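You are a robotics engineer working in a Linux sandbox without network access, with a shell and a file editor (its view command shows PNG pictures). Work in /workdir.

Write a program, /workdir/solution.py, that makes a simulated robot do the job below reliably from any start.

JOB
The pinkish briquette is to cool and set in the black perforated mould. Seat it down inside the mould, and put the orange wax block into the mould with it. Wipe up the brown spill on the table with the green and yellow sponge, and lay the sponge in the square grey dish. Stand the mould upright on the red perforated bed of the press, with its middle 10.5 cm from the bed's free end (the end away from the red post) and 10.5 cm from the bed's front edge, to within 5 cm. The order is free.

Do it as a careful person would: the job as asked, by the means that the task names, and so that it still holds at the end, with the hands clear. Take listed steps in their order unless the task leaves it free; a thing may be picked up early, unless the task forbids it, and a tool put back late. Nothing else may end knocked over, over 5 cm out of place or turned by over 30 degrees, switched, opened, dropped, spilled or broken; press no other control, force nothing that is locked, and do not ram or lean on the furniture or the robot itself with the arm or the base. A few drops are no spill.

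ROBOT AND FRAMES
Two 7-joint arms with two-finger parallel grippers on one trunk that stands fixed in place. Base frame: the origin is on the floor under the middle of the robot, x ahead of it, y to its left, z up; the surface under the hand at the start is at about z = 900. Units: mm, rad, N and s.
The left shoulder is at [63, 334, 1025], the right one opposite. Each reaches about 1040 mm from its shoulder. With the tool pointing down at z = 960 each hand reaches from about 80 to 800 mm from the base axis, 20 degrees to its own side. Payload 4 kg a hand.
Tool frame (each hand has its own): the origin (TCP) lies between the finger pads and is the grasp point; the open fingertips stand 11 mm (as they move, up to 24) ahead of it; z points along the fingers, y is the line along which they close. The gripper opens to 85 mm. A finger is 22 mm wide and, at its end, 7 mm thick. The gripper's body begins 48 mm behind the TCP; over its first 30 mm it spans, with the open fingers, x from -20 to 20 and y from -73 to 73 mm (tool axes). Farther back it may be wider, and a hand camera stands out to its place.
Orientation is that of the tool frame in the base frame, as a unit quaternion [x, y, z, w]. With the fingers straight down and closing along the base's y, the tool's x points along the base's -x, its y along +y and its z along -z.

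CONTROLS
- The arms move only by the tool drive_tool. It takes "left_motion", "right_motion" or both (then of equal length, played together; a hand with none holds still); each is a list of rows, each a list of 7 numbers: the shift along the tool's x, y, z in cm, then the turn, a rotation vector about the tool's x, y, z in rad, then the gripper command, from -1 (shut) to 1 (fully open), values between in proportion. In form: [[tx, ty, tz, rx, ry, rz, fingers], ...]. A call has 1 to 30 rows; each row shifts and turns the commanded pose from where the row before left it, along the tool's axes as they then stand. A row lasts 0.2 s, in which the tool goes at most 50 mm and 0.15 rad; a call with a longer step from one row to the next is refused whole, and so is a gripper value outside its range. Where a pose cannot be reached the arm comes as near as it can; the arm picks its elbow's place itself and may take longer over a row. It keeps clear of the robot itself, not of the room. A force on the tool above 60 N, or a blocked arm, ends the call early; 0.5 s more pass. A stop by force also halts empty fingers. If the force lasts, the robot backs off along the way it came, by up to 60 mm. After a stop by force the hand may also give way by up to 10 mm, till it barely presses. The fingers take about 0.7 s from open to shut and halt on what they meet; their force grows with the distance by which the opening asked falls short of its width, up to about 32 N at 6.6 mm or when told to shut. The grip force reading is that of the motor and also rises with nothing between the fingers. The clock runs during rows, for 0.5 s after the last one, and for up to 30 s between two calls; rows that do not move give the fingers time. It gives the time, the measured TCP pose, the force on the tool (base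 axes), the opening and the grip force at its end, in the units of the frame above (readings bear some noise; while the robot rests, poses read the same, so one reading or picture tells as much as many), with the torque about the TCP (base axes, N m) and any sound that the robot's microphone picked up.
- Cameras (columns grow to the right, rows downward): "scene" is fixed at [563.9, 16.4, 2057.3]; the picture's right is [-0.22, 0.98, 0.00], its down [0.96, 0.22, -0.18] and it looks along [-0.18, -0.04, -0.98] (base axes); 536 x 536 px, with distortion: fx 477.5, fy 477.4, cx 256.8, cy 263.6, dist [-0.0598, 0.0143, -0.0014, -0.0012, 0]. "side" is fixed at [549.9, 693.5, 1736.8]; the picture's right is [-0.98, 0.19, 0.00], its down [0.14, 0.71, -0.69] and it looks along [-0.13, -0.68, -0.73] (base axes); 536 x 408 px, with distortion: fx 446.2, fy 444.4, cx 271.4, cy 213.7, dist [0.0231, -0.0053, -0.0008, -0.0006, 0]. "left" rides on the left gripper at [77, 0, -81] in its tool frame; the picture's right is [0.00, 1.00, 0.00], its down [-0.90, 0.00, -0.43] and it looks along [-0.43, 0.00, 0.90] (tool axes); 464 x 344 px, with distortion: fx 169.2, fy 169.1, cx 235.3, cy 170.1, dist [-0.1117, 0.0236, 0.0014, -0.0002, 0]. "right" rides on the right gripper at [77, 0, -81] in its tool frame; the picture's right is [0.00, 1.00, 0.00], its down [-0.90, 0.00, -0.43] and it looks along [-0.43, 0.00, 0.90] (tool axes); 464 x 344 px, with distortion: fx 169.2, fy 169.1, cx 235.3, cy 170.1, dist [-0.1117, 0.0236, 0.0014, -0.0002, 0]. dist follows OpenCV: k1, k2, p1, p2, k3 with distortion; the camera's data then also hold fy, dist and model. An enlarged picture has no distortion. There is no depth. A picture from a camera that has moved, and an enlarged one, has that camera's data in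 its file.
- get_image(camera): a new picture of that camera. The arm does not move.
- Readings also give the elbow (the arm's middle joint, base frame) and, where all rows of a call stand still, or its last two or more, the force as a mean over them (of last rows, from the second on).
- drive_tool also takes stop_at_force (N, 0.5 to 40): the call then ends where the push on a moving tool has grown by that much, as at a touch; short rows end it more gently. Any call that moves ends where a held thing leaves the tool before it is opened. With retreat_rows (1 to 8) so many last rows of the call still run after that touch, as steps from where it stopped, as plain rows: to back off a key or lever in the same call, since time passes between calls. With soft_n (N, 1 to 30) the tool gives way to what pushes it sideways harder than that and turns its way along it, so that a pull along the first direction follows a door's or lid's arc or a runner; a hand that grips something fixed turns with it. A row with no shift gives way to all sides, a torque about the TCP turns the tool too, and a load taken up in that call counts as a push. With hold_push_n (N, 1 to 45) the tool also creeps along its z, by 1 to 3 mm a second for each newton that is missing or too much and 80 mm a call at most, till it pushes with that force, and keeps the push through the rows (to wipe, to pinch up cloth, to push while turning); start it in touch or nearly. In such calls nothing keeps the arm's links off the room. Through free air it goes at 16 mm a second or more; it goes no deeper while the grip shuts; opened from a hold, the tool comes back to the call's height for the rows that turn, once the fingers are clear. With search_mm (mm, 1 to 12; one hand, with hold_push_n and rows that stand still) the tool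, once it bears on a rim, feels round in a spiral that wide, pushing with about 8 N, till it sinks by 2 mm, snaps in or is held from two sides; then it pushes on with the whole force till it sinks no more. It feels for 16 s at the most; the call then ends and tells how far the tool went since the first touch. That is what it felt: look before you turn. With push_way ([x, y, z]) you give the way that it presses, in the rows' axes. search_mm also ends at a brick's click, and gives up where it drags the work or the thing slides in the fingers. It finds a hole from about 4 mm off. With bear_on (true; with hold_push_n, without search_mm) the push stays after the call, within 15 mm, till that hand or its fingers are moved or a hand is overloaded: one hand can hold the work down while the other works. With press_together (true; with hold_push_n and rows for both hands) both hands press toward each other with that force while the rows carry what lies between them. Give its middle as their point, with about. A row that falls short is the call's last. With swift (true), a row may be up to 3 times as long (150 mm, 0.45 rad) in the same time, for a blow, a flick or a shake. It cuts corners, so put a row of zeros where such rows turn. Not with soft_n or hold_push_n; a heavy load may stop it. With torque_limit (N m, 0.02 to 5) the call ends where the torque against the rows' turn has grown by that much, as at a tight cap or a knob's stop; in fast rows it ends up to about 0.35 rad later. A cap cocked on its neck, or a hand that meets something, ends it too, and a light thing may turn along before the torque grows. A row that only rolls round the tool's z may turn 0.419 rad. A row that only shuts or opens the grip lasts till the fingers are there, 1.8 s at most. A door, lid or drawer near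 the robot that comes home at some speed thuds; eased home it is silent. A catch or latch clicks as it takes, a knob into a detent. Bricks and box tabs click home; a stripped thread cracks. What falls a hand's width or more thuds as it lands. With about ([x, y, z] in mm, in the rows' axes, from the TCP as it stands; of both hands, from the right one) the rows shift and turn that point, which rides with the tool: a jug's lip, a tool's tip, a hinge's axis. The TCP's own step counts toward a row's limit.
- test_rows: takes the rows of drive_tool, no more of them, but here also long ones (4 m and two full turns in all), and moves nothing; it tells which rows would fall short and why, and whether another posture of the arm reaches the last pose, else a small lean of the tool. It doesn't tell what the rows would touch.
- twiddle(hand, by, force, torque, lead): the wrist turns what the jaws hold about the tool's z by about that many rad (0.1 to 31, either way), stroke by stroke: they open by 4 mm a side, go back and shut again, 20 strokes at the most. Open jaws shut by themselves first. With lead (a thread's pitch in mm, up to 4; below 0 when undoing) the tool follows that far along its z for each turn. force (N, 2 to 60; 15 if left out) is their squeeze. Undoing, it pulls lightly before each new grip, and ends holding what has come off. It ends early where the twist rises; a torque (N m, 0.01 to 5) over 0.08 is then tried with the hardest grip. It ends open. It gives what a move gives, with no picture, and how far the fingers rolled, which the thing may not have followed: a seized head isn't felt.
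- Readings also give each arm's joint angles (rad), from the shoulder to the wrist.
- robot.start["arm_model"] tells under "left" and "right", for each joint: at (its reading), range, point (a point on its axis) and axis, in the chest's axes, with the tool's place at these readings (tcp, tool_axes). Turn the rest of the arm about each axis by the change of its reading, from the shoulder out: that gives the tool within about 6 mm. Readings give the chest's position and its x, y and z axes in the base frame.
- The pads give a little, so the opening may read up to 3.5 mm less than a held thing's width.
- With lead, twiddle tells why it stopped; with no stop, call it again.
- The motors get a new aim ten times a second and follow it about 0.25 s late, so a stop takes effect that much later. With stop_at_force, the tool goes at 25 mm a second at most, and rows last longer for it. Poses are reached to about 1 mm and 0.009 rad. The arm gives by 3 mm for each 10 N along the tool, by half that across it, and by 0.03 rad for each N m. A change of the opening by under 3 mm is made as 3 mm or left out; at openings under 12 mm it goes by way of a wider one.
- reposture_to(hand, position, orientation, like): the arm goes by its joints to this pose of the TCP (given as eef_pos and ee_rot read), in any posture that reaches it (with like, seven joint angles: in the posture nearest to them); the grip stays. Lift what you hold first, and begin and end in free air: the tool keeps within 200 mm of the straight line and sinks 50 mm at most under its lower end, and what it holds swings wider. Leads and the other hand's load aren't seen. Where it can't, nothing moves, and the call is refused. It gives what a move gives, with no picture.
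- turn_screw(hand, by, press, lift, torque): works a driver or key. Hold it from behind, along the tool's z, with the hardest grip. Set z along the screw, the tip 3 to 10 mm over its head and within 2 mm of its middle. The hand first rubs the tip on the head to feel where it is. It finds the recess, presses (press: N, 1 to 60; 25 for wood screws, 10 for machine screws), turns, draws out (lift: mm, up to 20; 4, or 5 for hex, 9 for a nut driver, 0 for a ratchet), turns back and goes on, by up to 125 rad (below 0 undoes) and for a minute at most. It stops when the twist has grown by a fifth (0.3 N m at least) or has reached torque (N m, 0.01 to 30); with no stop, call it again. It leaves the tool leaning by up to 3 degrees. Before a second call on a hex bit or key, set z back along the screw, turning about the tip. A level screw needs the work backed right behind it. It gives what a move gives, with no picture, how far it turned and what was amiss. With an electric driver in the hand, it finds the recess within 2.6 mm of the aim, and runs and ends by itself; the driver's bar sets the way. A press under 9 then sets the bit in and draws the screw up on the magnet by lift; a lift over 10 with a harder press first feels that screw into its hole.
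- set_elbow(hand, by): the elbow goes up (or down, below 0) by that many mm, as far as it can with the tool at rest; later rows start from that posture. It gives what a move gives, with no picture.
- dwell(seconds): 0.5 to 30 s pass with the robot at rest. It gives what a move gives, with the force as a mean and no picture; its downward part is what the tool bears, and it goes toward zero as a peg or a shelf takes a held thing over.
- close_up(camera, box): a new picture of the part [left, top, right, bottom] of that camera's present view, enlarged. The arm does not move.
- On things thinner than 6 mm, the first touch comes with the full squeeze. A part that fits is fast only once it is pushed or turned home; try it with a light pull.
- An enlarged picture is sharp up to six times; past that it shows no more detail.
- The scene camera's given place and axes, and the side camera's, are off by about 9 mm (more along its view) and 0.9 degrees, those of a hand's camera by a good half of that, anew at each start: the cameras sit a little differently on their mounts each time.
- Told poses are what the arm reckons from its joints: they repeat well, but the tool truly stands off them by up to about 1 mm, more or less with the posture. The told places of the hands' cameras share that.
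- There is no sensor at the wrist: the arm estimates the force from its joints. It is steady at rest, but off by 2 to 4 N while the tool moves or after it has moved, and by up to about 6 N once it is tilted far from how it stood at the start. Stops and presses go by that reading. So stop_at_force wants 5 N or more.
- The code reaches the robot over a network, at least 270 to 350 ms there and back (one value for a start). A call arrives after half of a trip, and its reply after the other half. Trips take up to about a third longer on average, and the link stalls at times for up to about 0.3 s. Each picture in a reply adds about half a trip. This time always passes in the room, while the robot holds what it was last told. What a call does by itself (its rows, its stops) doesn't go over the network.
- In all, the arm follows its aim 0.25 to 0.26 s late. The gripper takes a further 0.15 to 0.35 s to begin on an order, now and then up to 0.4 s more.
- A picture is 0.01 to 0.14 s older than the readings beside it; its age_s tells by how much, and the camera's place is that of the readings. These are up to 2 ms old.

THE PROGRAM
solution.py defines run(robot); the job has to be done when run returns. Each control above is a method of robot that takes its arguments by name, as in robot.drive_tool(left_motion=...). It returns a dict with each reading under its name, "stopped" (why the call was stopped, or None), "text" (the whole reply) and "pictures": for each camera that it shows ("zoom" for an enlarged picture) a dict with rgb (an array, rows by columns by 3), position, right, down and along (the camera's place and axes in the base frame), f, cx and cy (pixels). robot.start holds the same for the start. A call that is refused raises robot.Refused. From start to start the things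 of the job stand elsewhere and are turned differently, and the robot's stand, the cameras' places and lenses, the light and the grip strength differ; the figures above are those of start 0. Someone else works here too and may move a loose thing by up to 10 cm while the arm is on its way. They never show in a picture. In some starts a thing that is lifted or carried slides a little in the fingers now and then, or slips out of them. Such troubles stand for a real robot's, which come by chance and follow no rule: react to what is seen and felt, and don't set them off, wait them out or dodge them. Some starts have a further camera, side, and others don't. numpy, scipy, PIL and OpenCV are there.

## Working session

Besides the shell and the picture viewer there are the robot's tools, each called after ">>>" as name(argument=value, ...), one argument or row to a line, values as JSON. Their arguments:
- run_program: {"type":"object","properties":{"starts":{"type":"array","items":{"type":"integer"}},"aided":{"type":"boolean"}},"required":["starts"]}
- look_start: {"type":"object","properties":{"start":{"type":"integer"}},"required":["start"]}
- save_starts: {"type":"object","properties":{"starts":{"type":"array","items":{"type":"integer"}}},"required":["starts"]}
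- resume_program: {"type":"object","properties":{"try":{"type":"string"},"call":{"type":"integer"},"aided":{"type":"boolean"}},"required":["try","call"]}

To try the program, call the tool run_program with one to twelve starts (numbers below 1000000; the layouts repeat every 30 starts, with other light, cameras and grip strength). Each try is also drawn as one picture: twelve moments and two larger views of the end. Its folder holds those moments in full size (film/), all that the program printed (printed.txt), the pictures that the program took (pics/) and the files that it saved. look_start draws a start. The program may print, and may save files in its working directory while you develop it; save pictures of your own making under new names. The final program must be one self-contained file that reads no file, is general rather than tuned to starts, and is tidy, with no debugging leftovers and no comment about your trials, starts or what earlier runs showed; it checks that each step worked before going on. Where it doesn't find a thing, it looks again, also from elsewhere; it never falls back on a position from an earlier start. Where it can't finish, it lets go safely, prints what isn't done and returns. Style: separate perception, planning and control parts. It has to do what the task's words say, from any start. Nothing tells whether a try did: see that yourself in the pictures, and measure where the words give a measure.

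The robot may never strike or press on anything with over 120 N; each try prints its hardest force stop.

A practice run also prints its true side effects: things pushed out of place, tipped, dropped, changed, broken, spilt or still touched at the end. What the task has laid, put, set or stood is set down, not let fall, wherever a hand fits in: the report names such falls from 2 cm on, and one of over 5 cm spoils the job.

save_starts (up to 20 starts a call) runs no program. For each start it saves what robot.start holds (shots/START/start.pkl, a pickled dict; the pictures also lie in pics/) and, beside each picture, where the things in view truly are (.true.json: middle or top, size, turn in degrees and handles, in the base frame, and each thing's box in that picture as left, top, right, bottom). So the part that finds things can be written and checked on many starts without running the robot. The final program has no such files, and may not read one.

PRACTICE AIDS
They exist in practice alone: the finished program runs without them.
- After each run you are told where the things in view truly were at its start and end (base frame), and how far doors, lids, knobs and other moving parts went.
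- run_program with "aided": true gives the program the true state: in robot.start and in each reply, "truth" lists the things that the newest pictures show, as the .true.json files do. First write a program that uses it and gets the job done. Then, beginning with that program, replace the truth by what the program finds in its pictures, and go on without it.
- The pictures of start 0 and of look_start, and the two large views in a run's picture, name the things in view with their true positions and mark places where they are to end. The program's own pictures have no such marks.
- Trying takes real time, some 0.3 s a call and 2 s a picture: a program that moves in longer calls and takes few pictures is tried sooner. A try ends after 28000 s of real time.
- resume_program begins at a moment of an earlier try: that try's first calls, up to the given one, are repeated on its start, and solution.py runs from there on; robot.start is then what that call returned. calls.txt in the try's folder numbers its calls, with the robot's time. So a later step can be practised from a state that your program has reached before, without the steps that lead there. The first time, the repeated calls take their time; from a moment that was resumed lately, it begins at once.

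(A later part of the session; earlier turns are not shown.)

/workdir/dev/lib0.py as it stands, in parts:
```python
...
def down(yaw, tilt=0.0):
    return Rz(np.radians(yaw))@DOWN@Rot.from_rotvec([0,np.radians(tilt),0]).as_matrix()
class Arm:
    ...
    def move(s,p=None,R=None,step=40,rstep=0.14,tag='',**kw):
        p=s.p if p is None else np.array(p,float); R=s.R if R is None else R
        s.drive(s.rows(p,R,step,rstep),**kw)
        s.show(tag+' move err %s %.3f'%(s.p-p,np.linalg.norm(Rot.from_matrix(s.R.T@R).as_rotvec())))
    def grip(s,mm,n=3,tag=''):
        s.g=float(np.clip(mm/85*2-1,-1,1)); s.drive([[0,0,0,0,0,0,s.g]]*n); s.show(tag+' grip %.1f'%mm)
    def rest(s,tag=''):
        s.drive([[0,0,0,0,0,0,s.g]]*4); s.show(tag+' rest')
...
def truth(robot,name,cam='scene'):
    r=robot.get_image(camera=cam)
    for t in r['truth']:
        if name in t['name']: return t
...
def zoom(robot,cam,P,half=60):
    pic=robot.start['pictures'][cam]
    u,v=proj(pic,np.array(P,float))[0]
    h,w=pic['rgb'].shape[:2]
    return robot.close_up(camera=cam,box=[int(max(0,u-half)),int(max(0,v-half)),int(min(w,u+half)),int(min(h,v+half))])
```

```bash
cd /workdir; cat runs/003_start18/printed.txt | cut -c1-260 | head -60; ls runs/003_start18/pics/*.png; cat > dev/mont.py <<'E'
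import sys,cv2,numpy as np,glob
def mont(files,out='/workdir/dev/m.png',cols=3,w=536):
    ims=[]
    for f in files:
        im=cv2.imread(f); s=w/im.shape[1]; im=cv2.resize(im,(w,int(im.shape[0]*s)),interpolation=cv2.INTER_AREA if s<1 else cv2.INTER_CUBIC)
        cv2.putText(im,'/'.join(f.split('/')[-3::2]),(4,14),0,0.45,(0,255,255),1); ims.append(im)
    rows=[]
    for i in range(0,len(ims),cols):
        r=ims[i:i+cols]; h=max(a.shape[0] for a in r)
        r=[np.pad(a,((0,h-a.shape[0]),(0,0),(0,0))) for a in r]+[np.zeros((h,w,3),np.uint8)]*(cols-len(r))
        rows.append(np.hstack(r))
    cv2.imwrite(out,np.vstack(rows))
if __name__=='__main__':
    a=sys.argv[1:]; cols=3; w=536
    if a[0].isdigit(): cols=int(a.pop(0))
    if a[0].isdigit(): w=int(a.pop(0))
    mont(a,cols=cols,w=w)
E
python3 dev/mont.py $(ls runs/003_start18/pics/*{left,zoom}.png | grep -v 000_ | sort)
```

```text
t=3.1 left  move err [ 0.6  0.7 -0.2] 0.007 p [ 390.6  320.7 1099.8] F [-0.5, 0.9, 1.0] T [-0.12, -0.14, 0.01] open 85.3 0.1 q [0.25, 0.04, 0.243, 1.646, -0.014, 1.459, 1.562] []
t=5.1 left  move err [-0.2  0.   0.2] 0.004 p [389.8 320.  985.2] F [-1.7, 0.6, 0.3] T [0.0, -0.36, -0.13] open 85.3 0.1 q [0.232, 0.119, 0.227, 1.943, -0.026, 1.08, 1.578] []
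t=8.7 left  move err [0.3 0.1 0.2] 0.006 p [390.3 320.1 945.2] F [-1.8, 0.4, 0.8] T [-0.08, -0.22, -0.03] open 85.3 0.1 q [0.22, 0.175, 0.222, 2.026, -0.042, 0.941, 1.595] []
t=10.7 left  grip 82.0 p [390.3 320.2 945.1] F [-1.61, 0.35, 0.59] T [-0.11, -0.14, 0.01] open 82.4 0.1 q [0.215, 0.18, 0.222, 2.019, -0.049, 0.949, 1.604] []
t=12.1 left  grip 79.0 p [390.2 320.2 945.2] F [-1.66, 0.22, 0.48] T [-0.11, -0.14, 0.0] open 80.0 2.8 q [0.215, 0.18, 0.222, 2.019, -0.049, 0.949, 1.604] []
t=13.9 left  grip 76.0 p [390.1 320.1 945.2] F [-1.71, 0.13, 0.91] T [-0.14, -0.4, 0.03] open 80.0 19.0 q [0.215, 0.18, 0.222, 2.019, -0.049, 0.949, 1.606] []
t=15.8 left  grip 73.0 p [389.8 320.1 945. ] F [-1.99, 0.35, 2.11] T [-0.37, -0.22, 0.02] open 80.0 38.9 q [0.215, 0.178, 0.222, 2.021, -0.049, 0.949, 1.604] []
t=17.3 left  grip 70.0 p [390.  320.1 944.9] F [-2.4, 1.28, 1.54] T [0.15, 0.13, 0.03] open 80.0 39.4 q [0.216, 0.178, 0.222, 2.021, -0.047, 0.949, 1.602] []
t=18.7 left  grip 0.0 p [389.9 320.  944.9] F [-2.88, -0.59, 1.19] T [0.16, -0.48, -0.18] open 80.0 39.1 q [0.216, 0.18, 0.222, 2.021, -0.047, 0.949, 1.604] []
t=20.5 left  move err [-0.2 -0.2  0.3] 0.000 p [ 389.8  319.8 1000.3] F [-1.5, -0.3, -7.1] T [0.13, -0.26, -0.37] open 80.0 39.6 q [0.222, 0.106, 0.215, 1.902, -0.026, 1.138, 1.578] []
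t=22.1 left  rest p [ 390.2  319.9 1000.4] F [-1.81, -0.52, -7.76] T [0.17, -0.36, -0.35] open 80.0 38.9 q [0.222, 0.106, 0.215, 1.904, -0.024, 1.136, 1.578] []
{'name': 'wet paper briquette', 'centre': [390.0, 320.0, 984.0], 'size': [80.0, 178.0, 57.0], 'yaw': 0.0, 'tilt': 0, 'foot_top_z': [955.0, 1012.0]}
  STOP stopped in row 14 (left hand): the force on the tool changed by as much as was asked; the commanded pose now lies on the row's line, as far along as the tool got
t=26.8 left  move err [ 0.2  0.5 10. ] 0.002 p [390.2 320.5 945. ] F [-2.4, -0.4, -4.6] T [0.14, -0.3, 0.1] open 80.0 39.0 q [0.202, 0.18, 0.208, 2.019, -0.045, 0.949, 1.604] []
t=28.4 left  rest p [390.4 320.5 945. ] F [-1.1, -0.25, -5.06] T [-0.11, 0.13, -0.06] open 80.0 39.3 q [0.202, 0.18, 0.208, 2.019, -0.045, 0.949, 1.602] []
t: 28.4
left_eef_pos: [390.4, 320.5, 945.0]
left_ee_rot: [-0.706, 0.708, 0.001, 0.0]
left_wrist_force: [-1.3, -1.1, -3.3]
left_mean force: [-1.1, -0.25, -5.06]
left_wrist_torque: [-0.11, 0.13, -0.06]
left_opening: 80.0
left_grasp_force: 39.3
left_joint angles: [0.202, 0.18, 0.208, 2.019, -0.045, 0.949, 1.602]
left_elbow: [135.9, 320.0, 1438.9]
right_eef_pos: [338.6, -164.7, 1233.2]
right_ee_rot: [0.0, 1.0, 0.0, 0.0]
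right_wrist_force: [2.8, -0.9, 1.1]
right_mean force: [2.82, -0.87, 1.08]
right_wrist_torque: [0.1, 0.34, -0.06]
right_opening: 85.3
right_grasp_force: 0.1
right_joint angles: [0.513, 0.059, -0.021, 1.194, 0.002, 1.887, 2.609]
right_elbow: [84.1, -322.2, 1445.0]
left joints allow a turn about the tool's z of: [1.571, -5.934]
chest position: [-0.0, 0.1, 1024.9]
chest axes: [[1.0, 0.0, -0.0001], [0.0, 1.0, -0.0001], [0.0001, 0.0001, 1.0]]
t=30.2 left  grip 85.0 p [390.1 320.1 944.6] F [-1.25, -0.62, 0.57] T [0.07, -0.2, 0.04] open 85.3 0.0 q [0.202, 0.18, 0.206, 2.021, -0.045, 0.948, 1.602] []
t=31.9 left  move err [-0.4  0.3  0.3] 0.002 p [ 389.6  320.3 1100.3] F [-2.8, 0.8, -0.1] T [-0.04, -0.36, -0.2] open 85.3 0.1 q [0.209, 0.037, 0.192, 1.648, -0.007, 1.457, 1.557] []
{'name': 'wet paper briquette', 'centre': [390.0, 321.0, 928.0], 'size': [80.0, 178.0, 57.0], 'yaw': 0.0, 'tilt': 0, 'foot_top_z': [900.0, 957.0]}
t=34.4 left  grip 35.0 p [ 389.8  320.3 1100. ] F [-2.62, 0.88, 0.07] T [-0.05, -0.33, -0.2] open 34.8 0.1 q [0.209, 0.038, 0.192, 1.648, -0.007, 1.459, 1.557] []
t=36.7 left  move err [ 0.5 -0.9 -0.5] 0.006 p [ 466.5   79.1 1059.5] F [-0.7, 0.1, -0.3] T [-0.18, -0.18, -0.17] open 34.8 0.2 q [0.576, 0.407, 0.035, 1.3, -0.009, 1.436, 1.028] []
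t=41.0 left  move err [ 0.1  0.1 -0.7] 0.004 p [466.1  80.1 984.3] F [0.2, 0.0, 1.5] T [0.13, 0.01, 0.03] open 34.8 0.0 q [0.564, 0.447, 0.021, 1.484, -0.007, 1.21, 1.028] []
t=42.7 left  rest p [466.1  80.1 984.5] F [0.08, 0.01, 1.62] T [0.14, 0.0, 0.03] open 34.8 0.1 q [0.564, 0.447, 0.021, 1.484, -0.007, 1.21, 1.028] []
t=44.7 left  grip 0.0 p [466.   79.8 984.8] F [-0.61, 0.56, 1.43] T [0.0, -0.12, -0.03] open 0.0 31.8 q [0.56, 0.447, 0.019, 1.48, -0.01, 1.213, 1.031] []
t=46.2 left  grip 0.0 p [466.   79.8 984.7] F [-0.69, 0.66, 1.36] T [0.01, -0.11, -0.03] open 0.0 32.8 q [0.56, 0.447, 0.019, 1.48, -0.01, 1.213, 1.031] []
t=49.5 left  move err [ 0.1  0.5 -0.4] 0.003 p [ 466.1   80.5 1029.6] F [0.1, 0.7, 1.1] T [-0.03, 0.15, -0.18] open 0.0 31.5 q [0.557, 0.415, 0.014, 1.382, -0.009, 1.344, 1.03] []
t=51.2 left  rest p [ 466.    80.6 1029.4] F [-0.04, 0.93, 0.89] T [-0.07, 0.15, -0.19] open 0.0 32.1 q [0.557, 0.415, 0.014, 1.382, -0.009, 1.344, 1.03] []
{'name': 'briquette mould', 'centre': [334.0, 119.0, 950.0], 'size': [136.0, 196.0, 100.0], 'yaw': 1.0, 'tilt': 0, 'foot_top_z': [900.0, 1000.0], 'handles': [[274.0, 118.0, 980.0]]}
{'name': 'briquette mould', 'centre': [334.0, 119.0, 950.0], 'size': [136.0, 196.0, 100.0], 'yaw': 1.0, 'tilt': 0, 'foot_top_z': [900.0, 1000.0], 'handles': [[274.0, 118.0, 980.0]]}
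t=61.2 left  move err [ 0.5 -0.3  0.6] 0.003 p [466.5  79.7 985.6] F [-0.1, -0.1, 1.5] T [0.08, -0.01, 0.03] open 0.0 31.7 q [0.553, 0.449, 0.007, 1.477, -0.005, 1.218, 1.028] []
t=62.9 left  rest p [466.5  79.7 986. ] F [-0.25, -0.2, 1.45] T [0.09, -0.03, 0.03] open 0.0 31.9 q [0.553, 0.449, 0.007, 1.475, -0.005, 1.218, 1.028] []
t=64.9 left  grip 35.0 p [466.5  79.7 985.9] F [-0.26, -0.19, 1.46] T [0.11, -0.05, 0.03] open 34.8 0.0 q [0.553, 0.449, 0.007, 1.475, -0.005, 1.218, 1.028] []
t=66.3 left  move err [-0.5 -0.4  0.2] 0.003 p [ 465.5   79.6 1060.2] F [-2.1, 0.6, -0.4] T [-0.03, -0.49, -0.13] open 34.8 0.1 q [0.55, 0.401, 0.0, 1.304, -0.002, 1.435, 1.023] []
{'name': 'briquette mould', 'centre': [334.0, 119.0, 950.0], 'size': [136.0, 196.0, 100.0], 'yaw': 1.0, 'tilt': 0, 'foot_top_z': [900.0, 1000.0], 'handles': [[274.0, 118.0, 980.0]]}
t=68.6 left  grip 0.0 p [ 465.5   79.5 1059.7] F [-1.98, 0.51, -0.48] T [0.0, -0.48, -0.13] open 0.0 32.3 q [0.55, 0.403, 0.0, 1.304, -0.002, 1.435, 1.023] []
t=71.9 left  move err [-0.3 -0.4  0.1] 0.007 p [ 419.7   79.6 1060.1] F [-1.0, 0.3, 1.3] T [0.1, -0.06, -0.16] open 0.0 32.2 q [0.819, 0.309, 0.297, 1.45, -0.089, 1.391, -0.525] []
t=77.0 left  move err [ 0.3 -0.2 -1.3] 0.006 p [420.3  79.8 958.7] F [-0.2, 0.0, 0.9] T [0.08, 0.02, -0.03] open 0.0 32.2 q [0.822, 0.394, 0.302, 1.67, -0.126, 1.098, -0.48] []
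t=78.6 left  rest p [420.4  79.5 958.9] F [-0.02, -0.13, 0.8] T [0.08, 0.04, -0.03] open 0.0 32.6 q [0.822, 0.394, 0.302, 1.669, -0.126, 1.098, -0.48] []
t=81.1 left  move err [0.5 1.  0.1] 0.006 p [ 420.5   81.  1160.1] F [-0.7, 0.1, -0.7] T [-0.03, -0.14, 0.01] open 0.0 31.8 q [0.792, 0.305, 0.3, 1.134, -0.094, 1.712, -0.517] []
runs/003_start18/pics/000_left.png
runs/003_start18/pics/000_right.png
runs/003_start18/pics/000_scene.png
runs/003_start18/pics/000_side.png
runs/003_start18/pics/002_left.png
runs/003_start18/pics/005_left.png
runs/003_start18/pics/006_zoom.png
runs/003_start18/pics/008_zoom.png
runs/003_start18/pics/017_zoom.png
runs/003_start18/pics/021_scene.png
runs/003_start18/pics/022_left.png
runs/003_start18/pics/028_scene.png
runs/003_start18/pics/031_left.png
runs/003_start18/pics/038_zoom.png
runs/003_start18/pics/041_zoom.png
runs/003_start18/pics/043_scene.png
runs/003_start18/pics/046_scene.png
runs/003_start18/pics/052_scene.png
runs/003_start18/pics/059_zoom.png
```

View /workdir/dev/m.png

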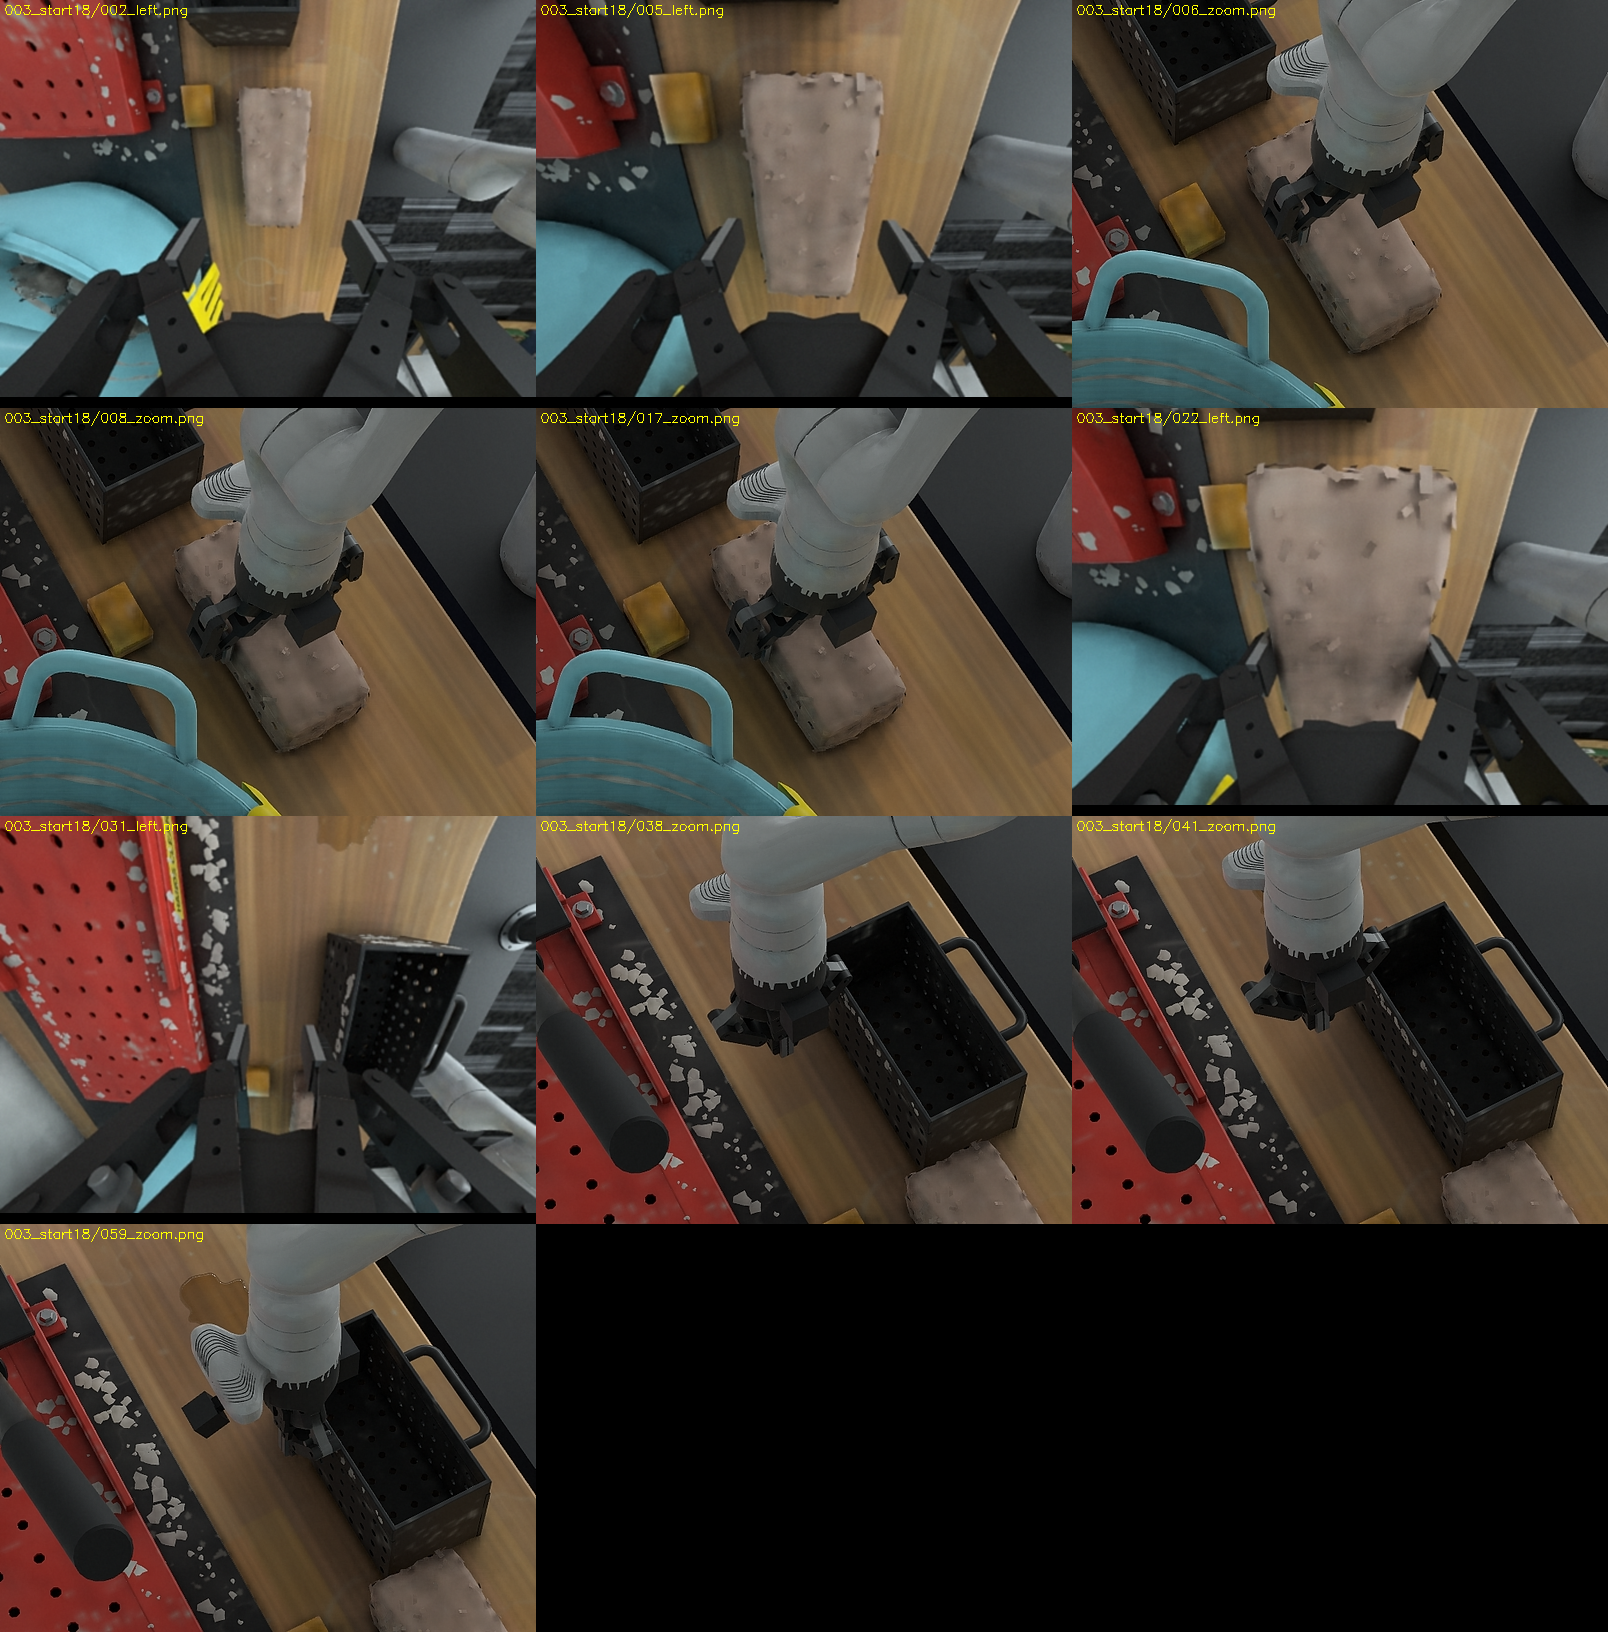

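```bash
cd /workdir; cat > dev/e2.py <<'E'
def body(t):
    c=np.array(t['centre'][:2]); h=np.array(t['handles'][0][:2]); d=(h-c)/np.linalg.norm(h-c)
    return c-20*d, t['yaw'], d
def run(robot):
    L=Arm(robot,'left'); 
    L.move([420,80,1150],down(90))
    c,yaw,d=body(truth(robot,'mould')); print(c,yaw)
    L.grip(35)
    L.move([*(c-46*d),1060],down(90+yaw))
    c,yaw,d=body(truth(robot,'mould')); print(c,yaw)
    L.move([*(c-46*d),1060],down(90+yaw))
    robot.get_image(camera='left')
    L.move([*(c-46*d),985],step=5,stop_at_force=8); L.rest()
    L.grip(0); L.grip(0)
    zoom(robot,'side',[*c,990],70)
    L.move([*(c-46*d),1030],step=5); L.rest()
    zoom(robot,'side',[*c,990],70)
    print(truth(robot,'mould'))
    robot.dwell(seconds=5)
    print(truth(robot,'mould'))
    L.move([*(c-46*d),985],step=5); L.rest()
    L.grip(35)
    L.move([*(c-46*d),1060])
    c,yaw,d=body(truth(robot,'mould')); print(c,yaw)
    # finger length when shut: rim
    L.grip(0)
    L.move([*(c-46*d),1000],step=2,stop_at_force=5); L.rest('rim shut')
    L.move([*(c-46*d),1060])
    L.grip(80)
    L.move([*c,1030],down(90+yaw))
    L.move([*c,1000],step=2,stop_at_force=5); L.rest('rim 80')
    L.move([*c,1100]); L.grip(85)
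    b=truth(robot,'wet'); print(b)
    L.move([*b['centre'][:2],1100],down(90+b['yaw']))
    L.move([*b['centre'][:2],1000],down(90+b['yaw']))
    b=truth(robot,'wet'); print(b)
    L.move([*b['centre'][:2],1000],down(90+b['yaw']))
    L.move([*b['centre'][:2],957+12-9],down(90+b['yaw']),step=5,stop_at_force=8)
    L.grip(0)
    L.move([*b['centre'][:2],1085]); L.rest()
    print(truth(robot,'wet'))
    L.move([*c,1085],down(90+yaw))
    c,yaw,d=body(truth(robot,'mould')); print(c,yaw)
    L.move([*c,1075],down(90+yaw))
    robot.get_image(camera='left')
    print(truth(robot,'wet'))
    L.move([*c,1000],step=4,stop_at_force=6); L.rest()
    zoom(robot,'side',[*c,990],70)
    robot.get_image(camera='left')
    print(truth(robot,'wet'))
    L.grip(85); print(L.r['text'])
    L.move([*c,1100])
    robot.get_image(camera='left')
    print(truth(robot,'wet'))
    L.move([300,300,1200])
    zoom(robot,'scene',[*c,990],50)
E
cat dev/lib0.py dev/e2.py > solution.py
```

```text
(no output)
```

>>> run_program(
  starts=[16],
  aided=true,
)

```text
start 16: the program ran to its end; ended at 97 s after 59 calls; force stops 0; side effects: sponge was laid on the spill, not wiped over it; picture: runs/004_start16/film.png
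truly, at the start (base frame, mm): wet paper briquette middle [490.0, 320.0, 928.0], turned 0.0 degrees; briquette mould middle [500.0, 80.0, 950.0], turned 0.0 degrees; wax block middle [590.0, 250.0, 911.0], turned -90.0 degrees; sponge middle [527.0, -274.0, 916.0]; clip dish middle [724.0, -367.0, 912.0], turned -57.0 degrees; press loading bed top [780.0, 155.0, 945.0], turned -90.0 degrees; briquette press ram middle [780.0, -95.0, 1092.0], slid to 0.0 (shut -2.0, open 50.0)
truly, at the end (base frame, mm): wet paper briquette middle [520.0, 79.0, 932.0], turned 0.0 degrees; briquette mould middle [500.0, 79.0, 950.0], turned 0.0 degrees; wax block middle [590.0, 250.0, 911.0], turned -90.0 degrees; sponge middle [527.0, -274.0, 916.0]; clip dish middle [724.0, -367.0, 912.0], turned -57.0 degrees; press loading bed top [780.0, 155.0, 945.0], turned -90.0 degrees; rubber glove middle [610.0, 513.0, 1028.0], its own corners [[647.0, 567.0, 973.0], [655.0, 469.0, 973.0], [585.0, 480.0, 952.0], [574.0, 558.0, 975.0]], 35% lying open; briquette press ram middle [780.0, -95.0, 1092.0], slid to 0.0 (shut -2.0, open 50.0)
truly, parts that move: briquette press ram slides from -2 (shut) to 50 (open) mm: 0 at the start, 0 to 0 on the way, 0 at the end; briquette press lever turns from 0 (shut) to 38 (open) degrees: -0 at the start, -0 to -0 on the way, -0 at the end
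0
t=81.1 left  move err [ 0.7  0.6 -0.3] 0.003 p [ 520.7   79.6 1074.7] F [-1.2, -1.5, -6.1] T [0.16, -0.13, 0.27] open 80.0 26.1 q [0.541, 0.518, 0.089, 1.07, -0.044, 1.552, 1.11] []
{'name': 'wet paper briquette', 'centre': [520.0, 79.0, 1043.0], 'size': [80.0, 178.0, 57.0], 'yaw': 0.0, 'tilt': 0, 'foot_top_z': [1014.0, 1072.0]}
  STOP stopped in row 18 (left hand): the force on the tool changed by as much as was asked; the commanded pose now lies on the row's line, as far along as the tool got
t=86.7 left  move err [ 0.4  0.3 13.1] 0.002 p [ 520.4   79.3 1013.1] F [0.2, -2.8, -3.8] T [0.18, -0.02, 0.15] open 80.0 26.7 q [0.559, 0.538, 0.11, 1.237, -0.058, 1.368, 1.121] []
t=88.3 left  rest p [ 520.4   79.3 1013.1] F [-0.07, -2.78, -4.27] T [0.19, 0.02, 0.17] open 80.0 27.1 q [0.559, 0.538, 0.11, 1.237, -0.058, 1.368, 1.121] []
{'name': 'wet paper briquette', 'centre': [520.0, 79.0, 981.0], 'size': [80.0, 178.0, 57.0], 'yaw': 0.0, 'tilt': 0, 'foot_top_z': [952.0, 1010.0]}
t=91.5 left  grip 85.0 p [ 520.4   79.3 1013.1] F [0.03, -2.21, -0.85] T [0.1, 0.12, 0.06] open 85.2 0.0 q [0.557, 0.538, 0.11, 1.236, -0.058, 1.37, 1.121] []
t: 91.5
left_eef_pos: [520.4, 79.3, 1013.1]
left_ee_rot: [-0.706, 0.708, -0.001, -0.001]
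left_wrist_force: [0.3, -2.0, -0.9]
left_mean force: [0.03, -2.21, -0.85]
left_wrist_torque: [0.1, 0.12, 0.06]
left_opening: 85.2
left_grasp_force: 0.0
left_joint angles: [0.557, 0.538, 0.11, 1.236, -0.058, 1.37, 1.121]
left_elbow: [246.1, 220.1, 1386.0]
right_eef_pos: [360.0, -110.6, 1190.9]
right_ee_rot: [0.001, 1.0, 0.001, 0.001]
right_wrist_force: [1.3, 0.2, 0.6]
right_mean force: [1.34, 0.24, 0.6]
right_wrist_torque: [0.01, 0.14, 0.03]
right_opening: 85.2
right_grasp_force: 0.2
right_joint angles: [0.609, 0.15, -0.023, 1.23, 0.003, 1.759, 2.51]
right_elbow: [114.0, -299.2, 1441.1]
left joints allow a turn about the tool's z of: [2.618, -4.712]
chest position: [0.1, -0.0, 1024.8]
chest axes: [[1.0, 0.0, 0.0], [0.0, 1.0, 0.0], [0.0, 0.0, 1.0]]
t=92.9 left  move err [0.3 0.  0.6] 0.002 p [ 520.3   79.  1100.6] F [-1.6, -0.4, -0.2] T [0.06, -0.27, 0.13] open 85.2 0.0 q [0.546, 0.52, 0.101, 0.986, -0.052, 1.635, 1.112] []
{'name': 'wet paper briquette', 'centre': [520.0, 79.0, 932.0], 'size': [80.0, 178.0, 57.0], 'yaw': 0.0, 'tilt': 0, 'foot_top_z': [904.0, 961.0]}
t=96.7 left  move err [-1.3 -0.9 -0.5] 0.003 p [ 298.7  299.1 1199.5] F [-0.5, -0.1, -0.9] T [-0.09, 0.0, 0.04] open 85.2 0.2 q [0.36, -0.168, 0.182, 1.515, 0.028, 1.791, 1.398] []
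```

```bash
cd /workdir; cat runs/004_start16/printed.txt | cut -c1-230 | head -48;  python3 dev/mont.py $(ls runs/004_start16/pics/*{left,zoom}.png | grep -v 000_ | sort)
```

```text
t=3.1 left  move err [ 0.  -0.3 -0.4] 0.004 p [ 420.    79.7 1149.6] F [0.3, -0.6, -0.5] T [-0.01, 0.1, 0.11] open 85.2 0.0 q [0.675, 0.305, 0.105, 1.161, -0.03, 1.682, 0.993] []
[520.  80.] 0.0
t=5.9 left  grip 35.0 p [ 419.8   80.1 1149.8] F [0.14, -0.58, -0.49] T [-0.02, 0.09, 0.11] open 34.8 0.0 q [0.674, 0.304, 0.105, 1.162, -0.03, 1.679, 0.997] []
t=7.8 left  move err [1.2 0.1 0.1] 0.005 p [ 567.2   80.1 1060.1] F [-0.8, 0.6, -0.4] T [-0.25, -0.02, 0.17] open 34.8 0.1 q [0.522, 0.641, 0.15, 0.908, -0.089, 1.602, 1.171] []
[520.  80.] 0.0
t=9.3 left  move err [-0.7 -0.1 -0.1] 0.009 p [ 565.3   79.9 1059.9] F [-0.8, 0.9, 0.7] T [-0.19, -0.08, 0.22] open 34.8 0.0 q [0.524, 0.628, 0.152, 0.932, -0.093, 1.583, 1.162] []
t=13.8 left  move err [-0.7  0.2 -0.3] 0.001 p [565.3  80.2 984.7] F [-2.8, -1.1, -1.2] T [0.11, -0.18, 0.21] open 34.8 0.1 q [0.524, 0.649, 0.134, 1.136, -0.086, 1.356, 1.166] []
t=15.4 left  rest p [565.2  80.3 985.2] F [-2.72, -1.09, -1.24] T [0.12, -0.16, 0.22] open 34.8 0.0 q [0.524, 0.648, 0.134, 1.134, -0.086, 1.358, 1.166] []
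t=17.3 left  grip 0.0 p [565.9  80.4 985.3] F [-0.92, -0.8, -0.93] T [-0.02, -0.04, 0.07] open 4.0 24.3 q [0.524, 0.648, 0.134, 1.134, -0.086, 1.356, 1.169] []
t=18.7 left  grip 0.0 p [565.9  80.4 985.3] F [0.69, -0.52, -0.68] T [-0.06, -0.05, 0.07] open 4.0 23.8 q [0.524, 0.648, 0.134, 1.134, -0.086, 1.356, 1.169] []
t=22.0 left  move err [-0.4 -0.6  0.3] 0.007 p [ 565.6   79.4 1030.3] F [-2.9, 0.2, -9.3] T [-0.08, -0.79, 0.01] open 4.0 24.1 q [0.522, 0.632, 0.133, 1.018, -0.077, 1.492, 1.155] []
t=23.6 left  rest p [ 565.7   79.3 1030.4] F [-2.29, -0.21, -8.64] T [-0.06, -0.69, 0.02] open 4.0 23.6 q [0.522, 0.632, 0.133, 1.018, -0.077, 1.491, 1.155] []
{'name': 'briquette mould', 'centre': [500.0, 79.0, 994.0], 'size': [136.0, 196.0, 100.0], 'yaw': 0.0, 'tilt': 1, 'foot_top_z': [943.0, 1046.0], 'handles': [[439.0, 78.0, 1023.0]]}
{'name': 'briquette mould', 'centre': [500.0, 79.0, 994.0], 'size': [136.0, 196.0, 100.0], 'yaw': 0.0, 'tilt': 1, 'foot_top_z': [943.0, 1046.0], 'handles': [[439.0, 78.0, 1023.0]]}
t=33.9 left  move err [0.5 0.3 1. ] 0.007 p [566.5  80.3 986. ] F [-0.2, -1.9, -6.1] T [0.1, -0.19, 0.19] open 4.0 24.1 q [0.534, 0.654, 0.157, 1.121, -0.099, 1.374, 1.176] []
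t=35.5 left  rest p [566.4  80.4 986. ] F [0.46, -1.97, -5.69] T [0.08, -0.19, 0.21] open 4.0 24.1 q [0.534, 0.654, 0.157, 1.121, -0.099, 1.374, 1.176] []
t=37.5 left  grip 35.0 p [565.5  80.6 985.1] F [-0.66, -0.55, -1.3] T [-0.12, -0.09, 0.11] open 34.8 0.0 q [0.538, 0.648, 0.159, 1.136, -0.094, 1.358, 1.173] []
t=38.8 left  move err [-0.2  0.1 -0.3] 0.000 p [ 565.8   80.1 1059.7] F [-0.7, -1.5, 0.0] T [0.25, -0.12, 0.15] open 34.8 0.1 q [0.527, 0.628, 0.152, 0.932, -0.086, 1.58, 1.159] []
[520.  79.] 0.0
t=41.3 left  grip 0.0 p [ 565.8   80.  1059.6] F [-0.58, -0.86, -0.23] T [0.18, -0.09, 0.15] open 0.0 21.5 q [0.527, 0.63, 0.152, 0.93, -0.086, 1.581, 1.161] []
  STOP stopped in row 21 (left hand): the force on the tool changed by as much as was asked; the commanded pose now lies on the row's line, as far along as the tool got
t=46.4 left  move err [ 0.2  0.9 23.9] 0.000 p [ 566.2   79.9 1023.9] F [0.6, 0.3, 0.9] T [-0.23, 0.1, 0.22] open 0.0 22.0 q [0.527, 0.635, 0.143, 1.033, -0.082, 1.471, 1.161] []
t=48.0 left rim shut rest p [ 566.2   79.9 1023.9] F [0.6, 0.24, 0.57] T [-0.23, 0.08, 0.23] open 0.0 22.0 q [0.527, 0.635, 0.143, 1.033, -0.082, 1.471, 1.161] []
t=49.1 left  move err [ 0.1  0.1 -0.7] 0.002 p [ 566.1   79.1 1059.3] F [-0.1, -0.6, -2.1] T [-0.17, 0.15, 0.01] open 0.0 21.4 q [0.522, 0.63, 0.14, 0.929, -0.079, 1.581, 1.154] []
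t=51.3 left  grip 80.0 p [ 565.9   78.8 1059.9] F [-0.45, -0.13, -0.32] T [-0.2, 0.09, 0.02] open 80.4 0.1 q [0.524, 0.63, 0.14, 0.927, -0.079, 1.583, 1.154] []
t=52.5 left  move err [-0.3  0.1  0.7] 0.006 p [ 519.7   79.1 1030.7] F [-2.2, -0.6, 0.3] T [-0.08, -0.19, -0.04] open 80.4 0.0 q [0.564, 0.527, 0.122, 1.197, -0.066, 1.417, 1.126] []
  STOP stopped in row 14 (left hand): the force on the tool changed by as much as was asked; the commanded pose now lies on the row's line, as far along as the tool got
t=56.1 left  move err [ 0.1  0.3 10.8] 0.003 p [ 520.1   79.3 1010.8] F [-1.6, -1.8, -0.4] T [0.13, -0.16, 0.23] open 70.4 0.0 q [0.562, 0.538, 0.117, 1.244, -0.063, 1.361, 1.124] []
t=57.7 left rim 80 rest p [ 520.3   79.5 1012.6] F [-0.47, -0.38, 1.65] T [0.03, 0.07, 0.13] open 80.8 0.1 q [0.562, 0.538, 0.117, 1.239, -0.063, 1.368, 1.124] []
t=59.1 left  move err [ 0.2 -0.1  0. ] 0.003 p [ 520.2   78.9 1100. ] F [0.0, -1.4, -3.0] T [0.15, 0.19, 0.07] open 80.8 0.0 q [0.552, 0.52, 0.11, 0.988, -0.056, 1.634, 1.112] []
t=61.0 left  grip 85.0 p [ 519.9   78.4 1099.4] F [0.12, -0.54, -0.25] T [-0.01, 0.23, 0.13] open 85.2 0.0 q [0.552, 0.522, 0.11, 0.99, -0.056, 1.634, 1.112] []
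{'name': 'wet paper briquette', 'centre': [490.0, 320.0, 928.0], 'size': [80.0, 178.0, 57.0], 'yaw': 0.0, 'tilt': 0, 'foot_top_z': [900.0, 957.0]}
t=64.5 left  move err [ 0.1 -0.3  0.7] 0.004 p [ 490.1  319.7 1100.7] F [-2.3, -2.4, -2.1] T [0.32, -0.58, 0.06] open 85.2 0.0 q [0.175, 0.279, 0.218, 1.358, -0.061, 1.513, 1.609] []
t=66.8 left  move err [-0.8  0.9 -0.7] 0.006 p [489.2 320.9 999.3] F [-1.6, -0.4, -0.8] T [-0.06, -0.07, 0.09] open 85.2 0.0 q [0.164, 0.33, 0.197, 1.614, -0.066, 1.204, 1.611] []
{'name': 'wet paper briquette', 'centre': [490.0, 320.0, 928.0], 'size': [80.0, 178.0, 57.0], 'yaw': 0.0, 'tilt': 0, 'foot_top_z': [900.0, 957.0]}
t=68.4 left  move err [ 0.7 -0.4  0.2] 0.003 p [ 490.7  319.6 1000.2] F [-3.1, -1.8, -1.3] T [0.11, -0.24, 0.03] open 85.2 0.0 q [0.164, 0.333, 0.194, 1.607, -0.065, 1.21, 1.616] []
t=71.0 left  move err [-0.6  0.5 -0.5] 0.005 p [489.4 320.5 959.5] F [-2.0, -2.8, -0.1] T [0.31, -0.13, 0.36] open 85.2 0.0 q [0.154, 0.372, 0.183, 1.691, -0.073, 1.087, 1.625] []
t=73.4 left  grip 0.0 p [490.1 320.1 960.4] F [-0.24, -0.73, 1.23] T [-0.06, 0.03, 0.32] open 80.0 26.6 q [0.155, 0.368, 0.185, 1.695, -0.073, 1.084, 1.62] []
t=75.0 left  move err [-0.6 -0.3 -0.4] 0.003 p [ 489.4  319.7 1084.6] F [-0.9, -2.2, -9.1] T [0.22, -0.14, -0.07] open 80.0 26.9 q [0.15, 0.281, 0.176, 1.403, -0.045, 1.463, 1.592] []
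t=76.7 left  rest p [ 489.5  319.6 1084.6] F [-1.15, -2.22, -8.57] T [0.22, -0.16, -0.07] open 80.0 26.7 q [0.15, 0.279, 0.176, 1.405, -0.047, 1.461, 1.592] []
{'name': 'wet paper briquette', 'centre': [489.0, 319.0, 1053.0], 'size': [80.0, 178.0, 57.0], 'yaw': 0.0, 'tilt': 0, 'foot_top_z': [1024.0, 1081.0]}
t=79.5 left  move err [-0.4 -0.5  0.7] 0.004 p [ 519.6   78.5 1085.7] F [1.2, 0.0, -7.3] T [-0.15, 0.2, 0.14] open 80.0 27.0 q [0.546, 0.518, 0.091, 1.038, -0.044, 1.587, 1.107] []
[520.  79.] 0.0
t=81.1 left  move err [ 0.7  0.6 -0.3] 0.003 p [ 520.7   79.6 1074.7] F [-1.2, -1.5, -6.1] T [0.16, -0.13, 0.27] open 80.0 26.1 q [0.541, 0.518, 0.089, 1.07, -0.044, 1.552, 1.11] []
{'name': 'wet paper briquette', 'centre': [520.0, 79.0, 1043.0], 'size': [80.0, 178.0, 57.0], 'yaw': 0.0, 'tilt': 0, 'foot_top_z': [1014.0, 1072.0]}
  STOP stopped in row 18 (left hand): the force on the tool changed by as much as was asked; the commanded pose now lies on the row's line, as far along as the tool got
t=86.7 left  move err [ 0.4  0.3 13.1] 0.002 p [ 520.4   79.3 1013.1] F [0.2, -2.8, -3.8] T [0.18, -0.02, 0.15] open 80.0 26.7 q [0.559, 0.538, 0.11, 1.237, -0.058, 1.368, 1.121] []
t=88.3 left  rest p [ 520.4   79.3 1013.1] F [-0.07, -2.78, -4.27] T [0.19, 0.02, 0.17] open 80.0 27.1 q [0.559, 0.538, 0.11, 1.237, -0.058, 1.368, 1.121] []
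```

View /workdir/dev/m.png

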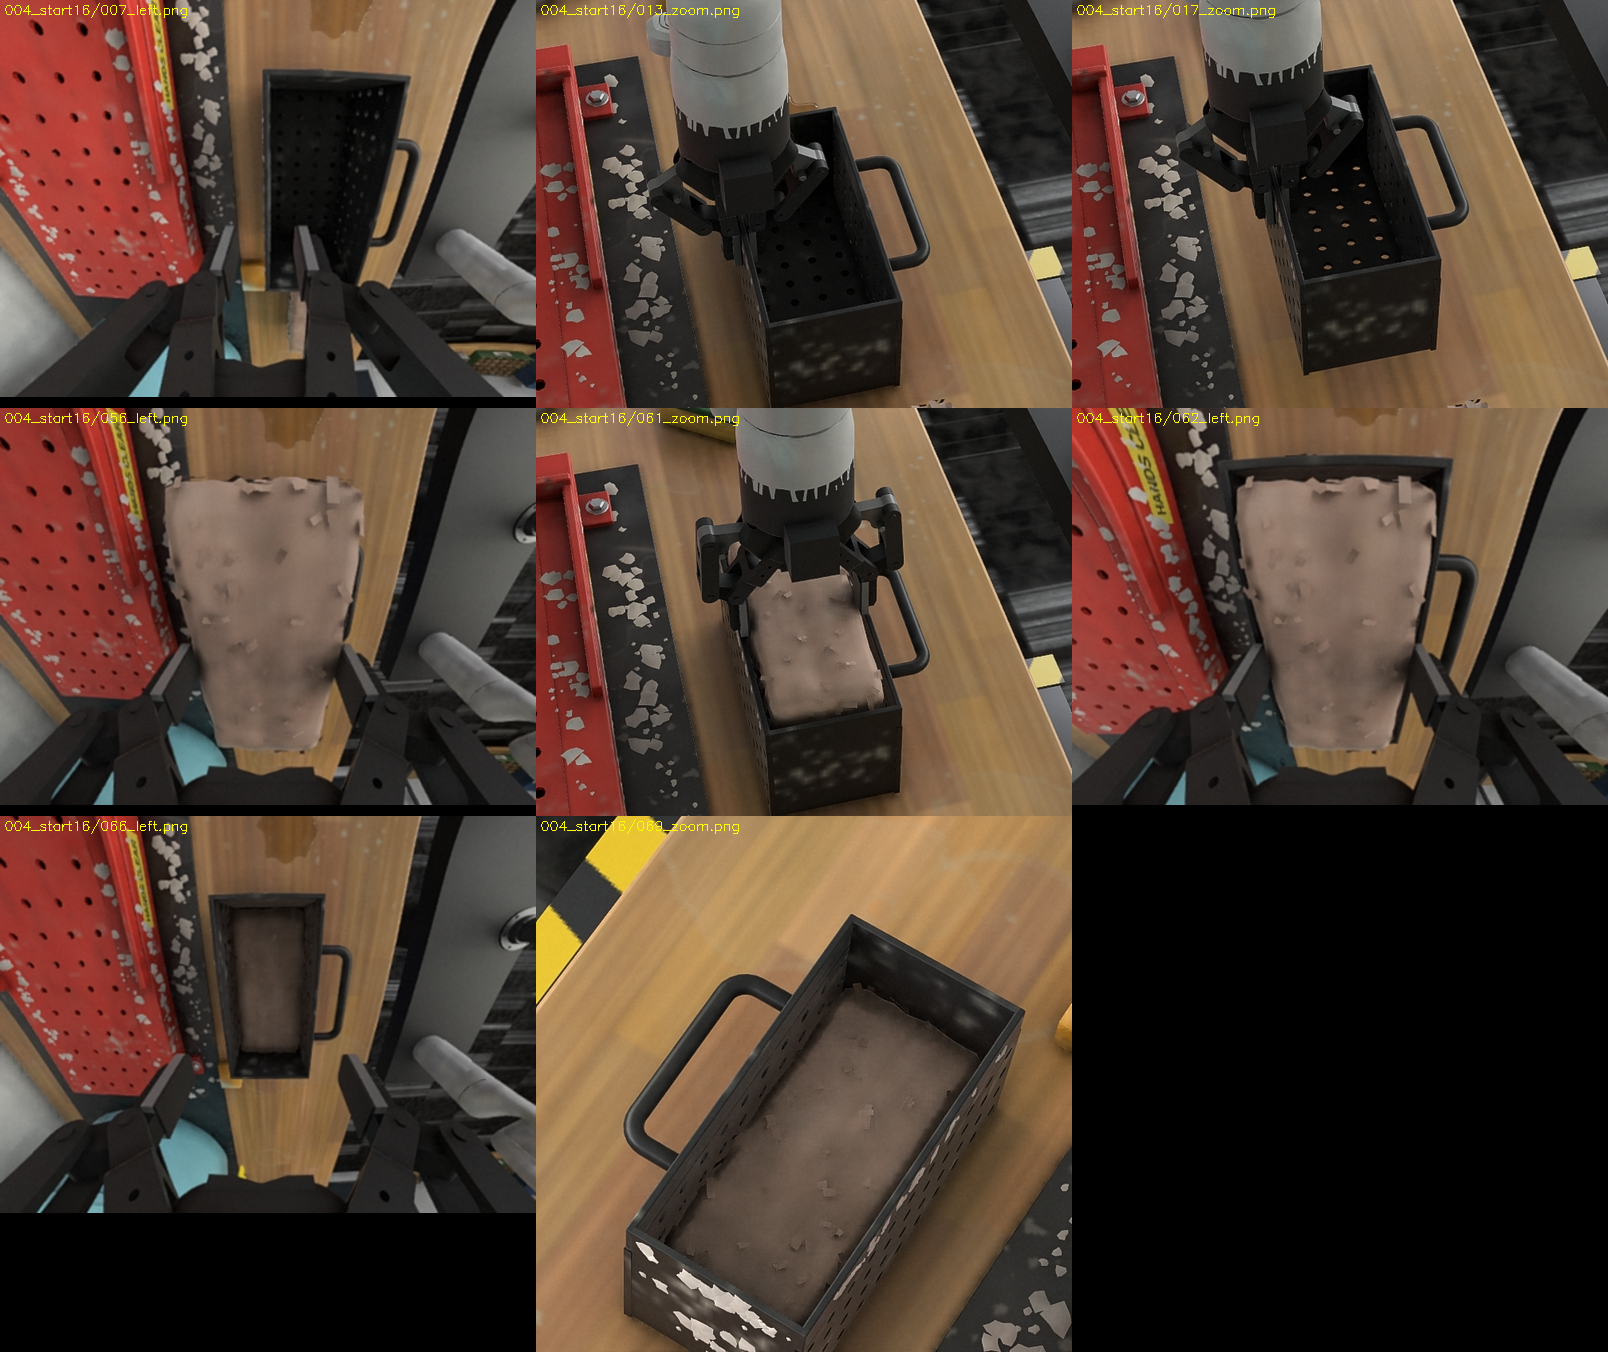

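```bash
cd /workdir; tail -5 runs/004_start16/calls.txt; cat > dev/e3.py <<'E'
def body(t):
    c=np.array(t['centre'][:2]); h=np.array(t['handles'][0][:2]); d=(h-c)/np.linalg.norm(h-c)
    return c-20*d, t['yaw'], d
def run(robot):
    L=Arm(robot,'left'); 
    c,yaw,d=body(truth(robot,'mould')); print(c,yaw)
    L.grip(25)
    for tilt,z in ((0,988),(-30,990)):
        L.move([*(c-46*d),1060],down(90+yaw,tilt))
        L.move([*(c-46*d),z],step=5,stop_at_force=8); L.rest()
        L.grip(0); L.grip(0)
        L.move([*(c-46*d),1010],step=5); L.rest()
        robot.close_up(camera='side',box=[150,100,400,300])
        print(truth(robot,'mould'))
        robot.dwell(seconds=5)
        print(truth(robot,'mould'))
        L.move([*(c-46*d),z],step=5); L.rest()
        L.grip(25)
        L.move([*(c-46*d),1060])
        c,yaw,d=body(truth(robot,'mould')); print(c,yaw)
E
cat dev/lib0.py dev/e3.py > solution.py
```

```text
55 92.9 s drive_tool
56 93.3 s get_image
57 93.7 s get_image
58 96.7 s drive_tool
59 97.0 s close_up
```

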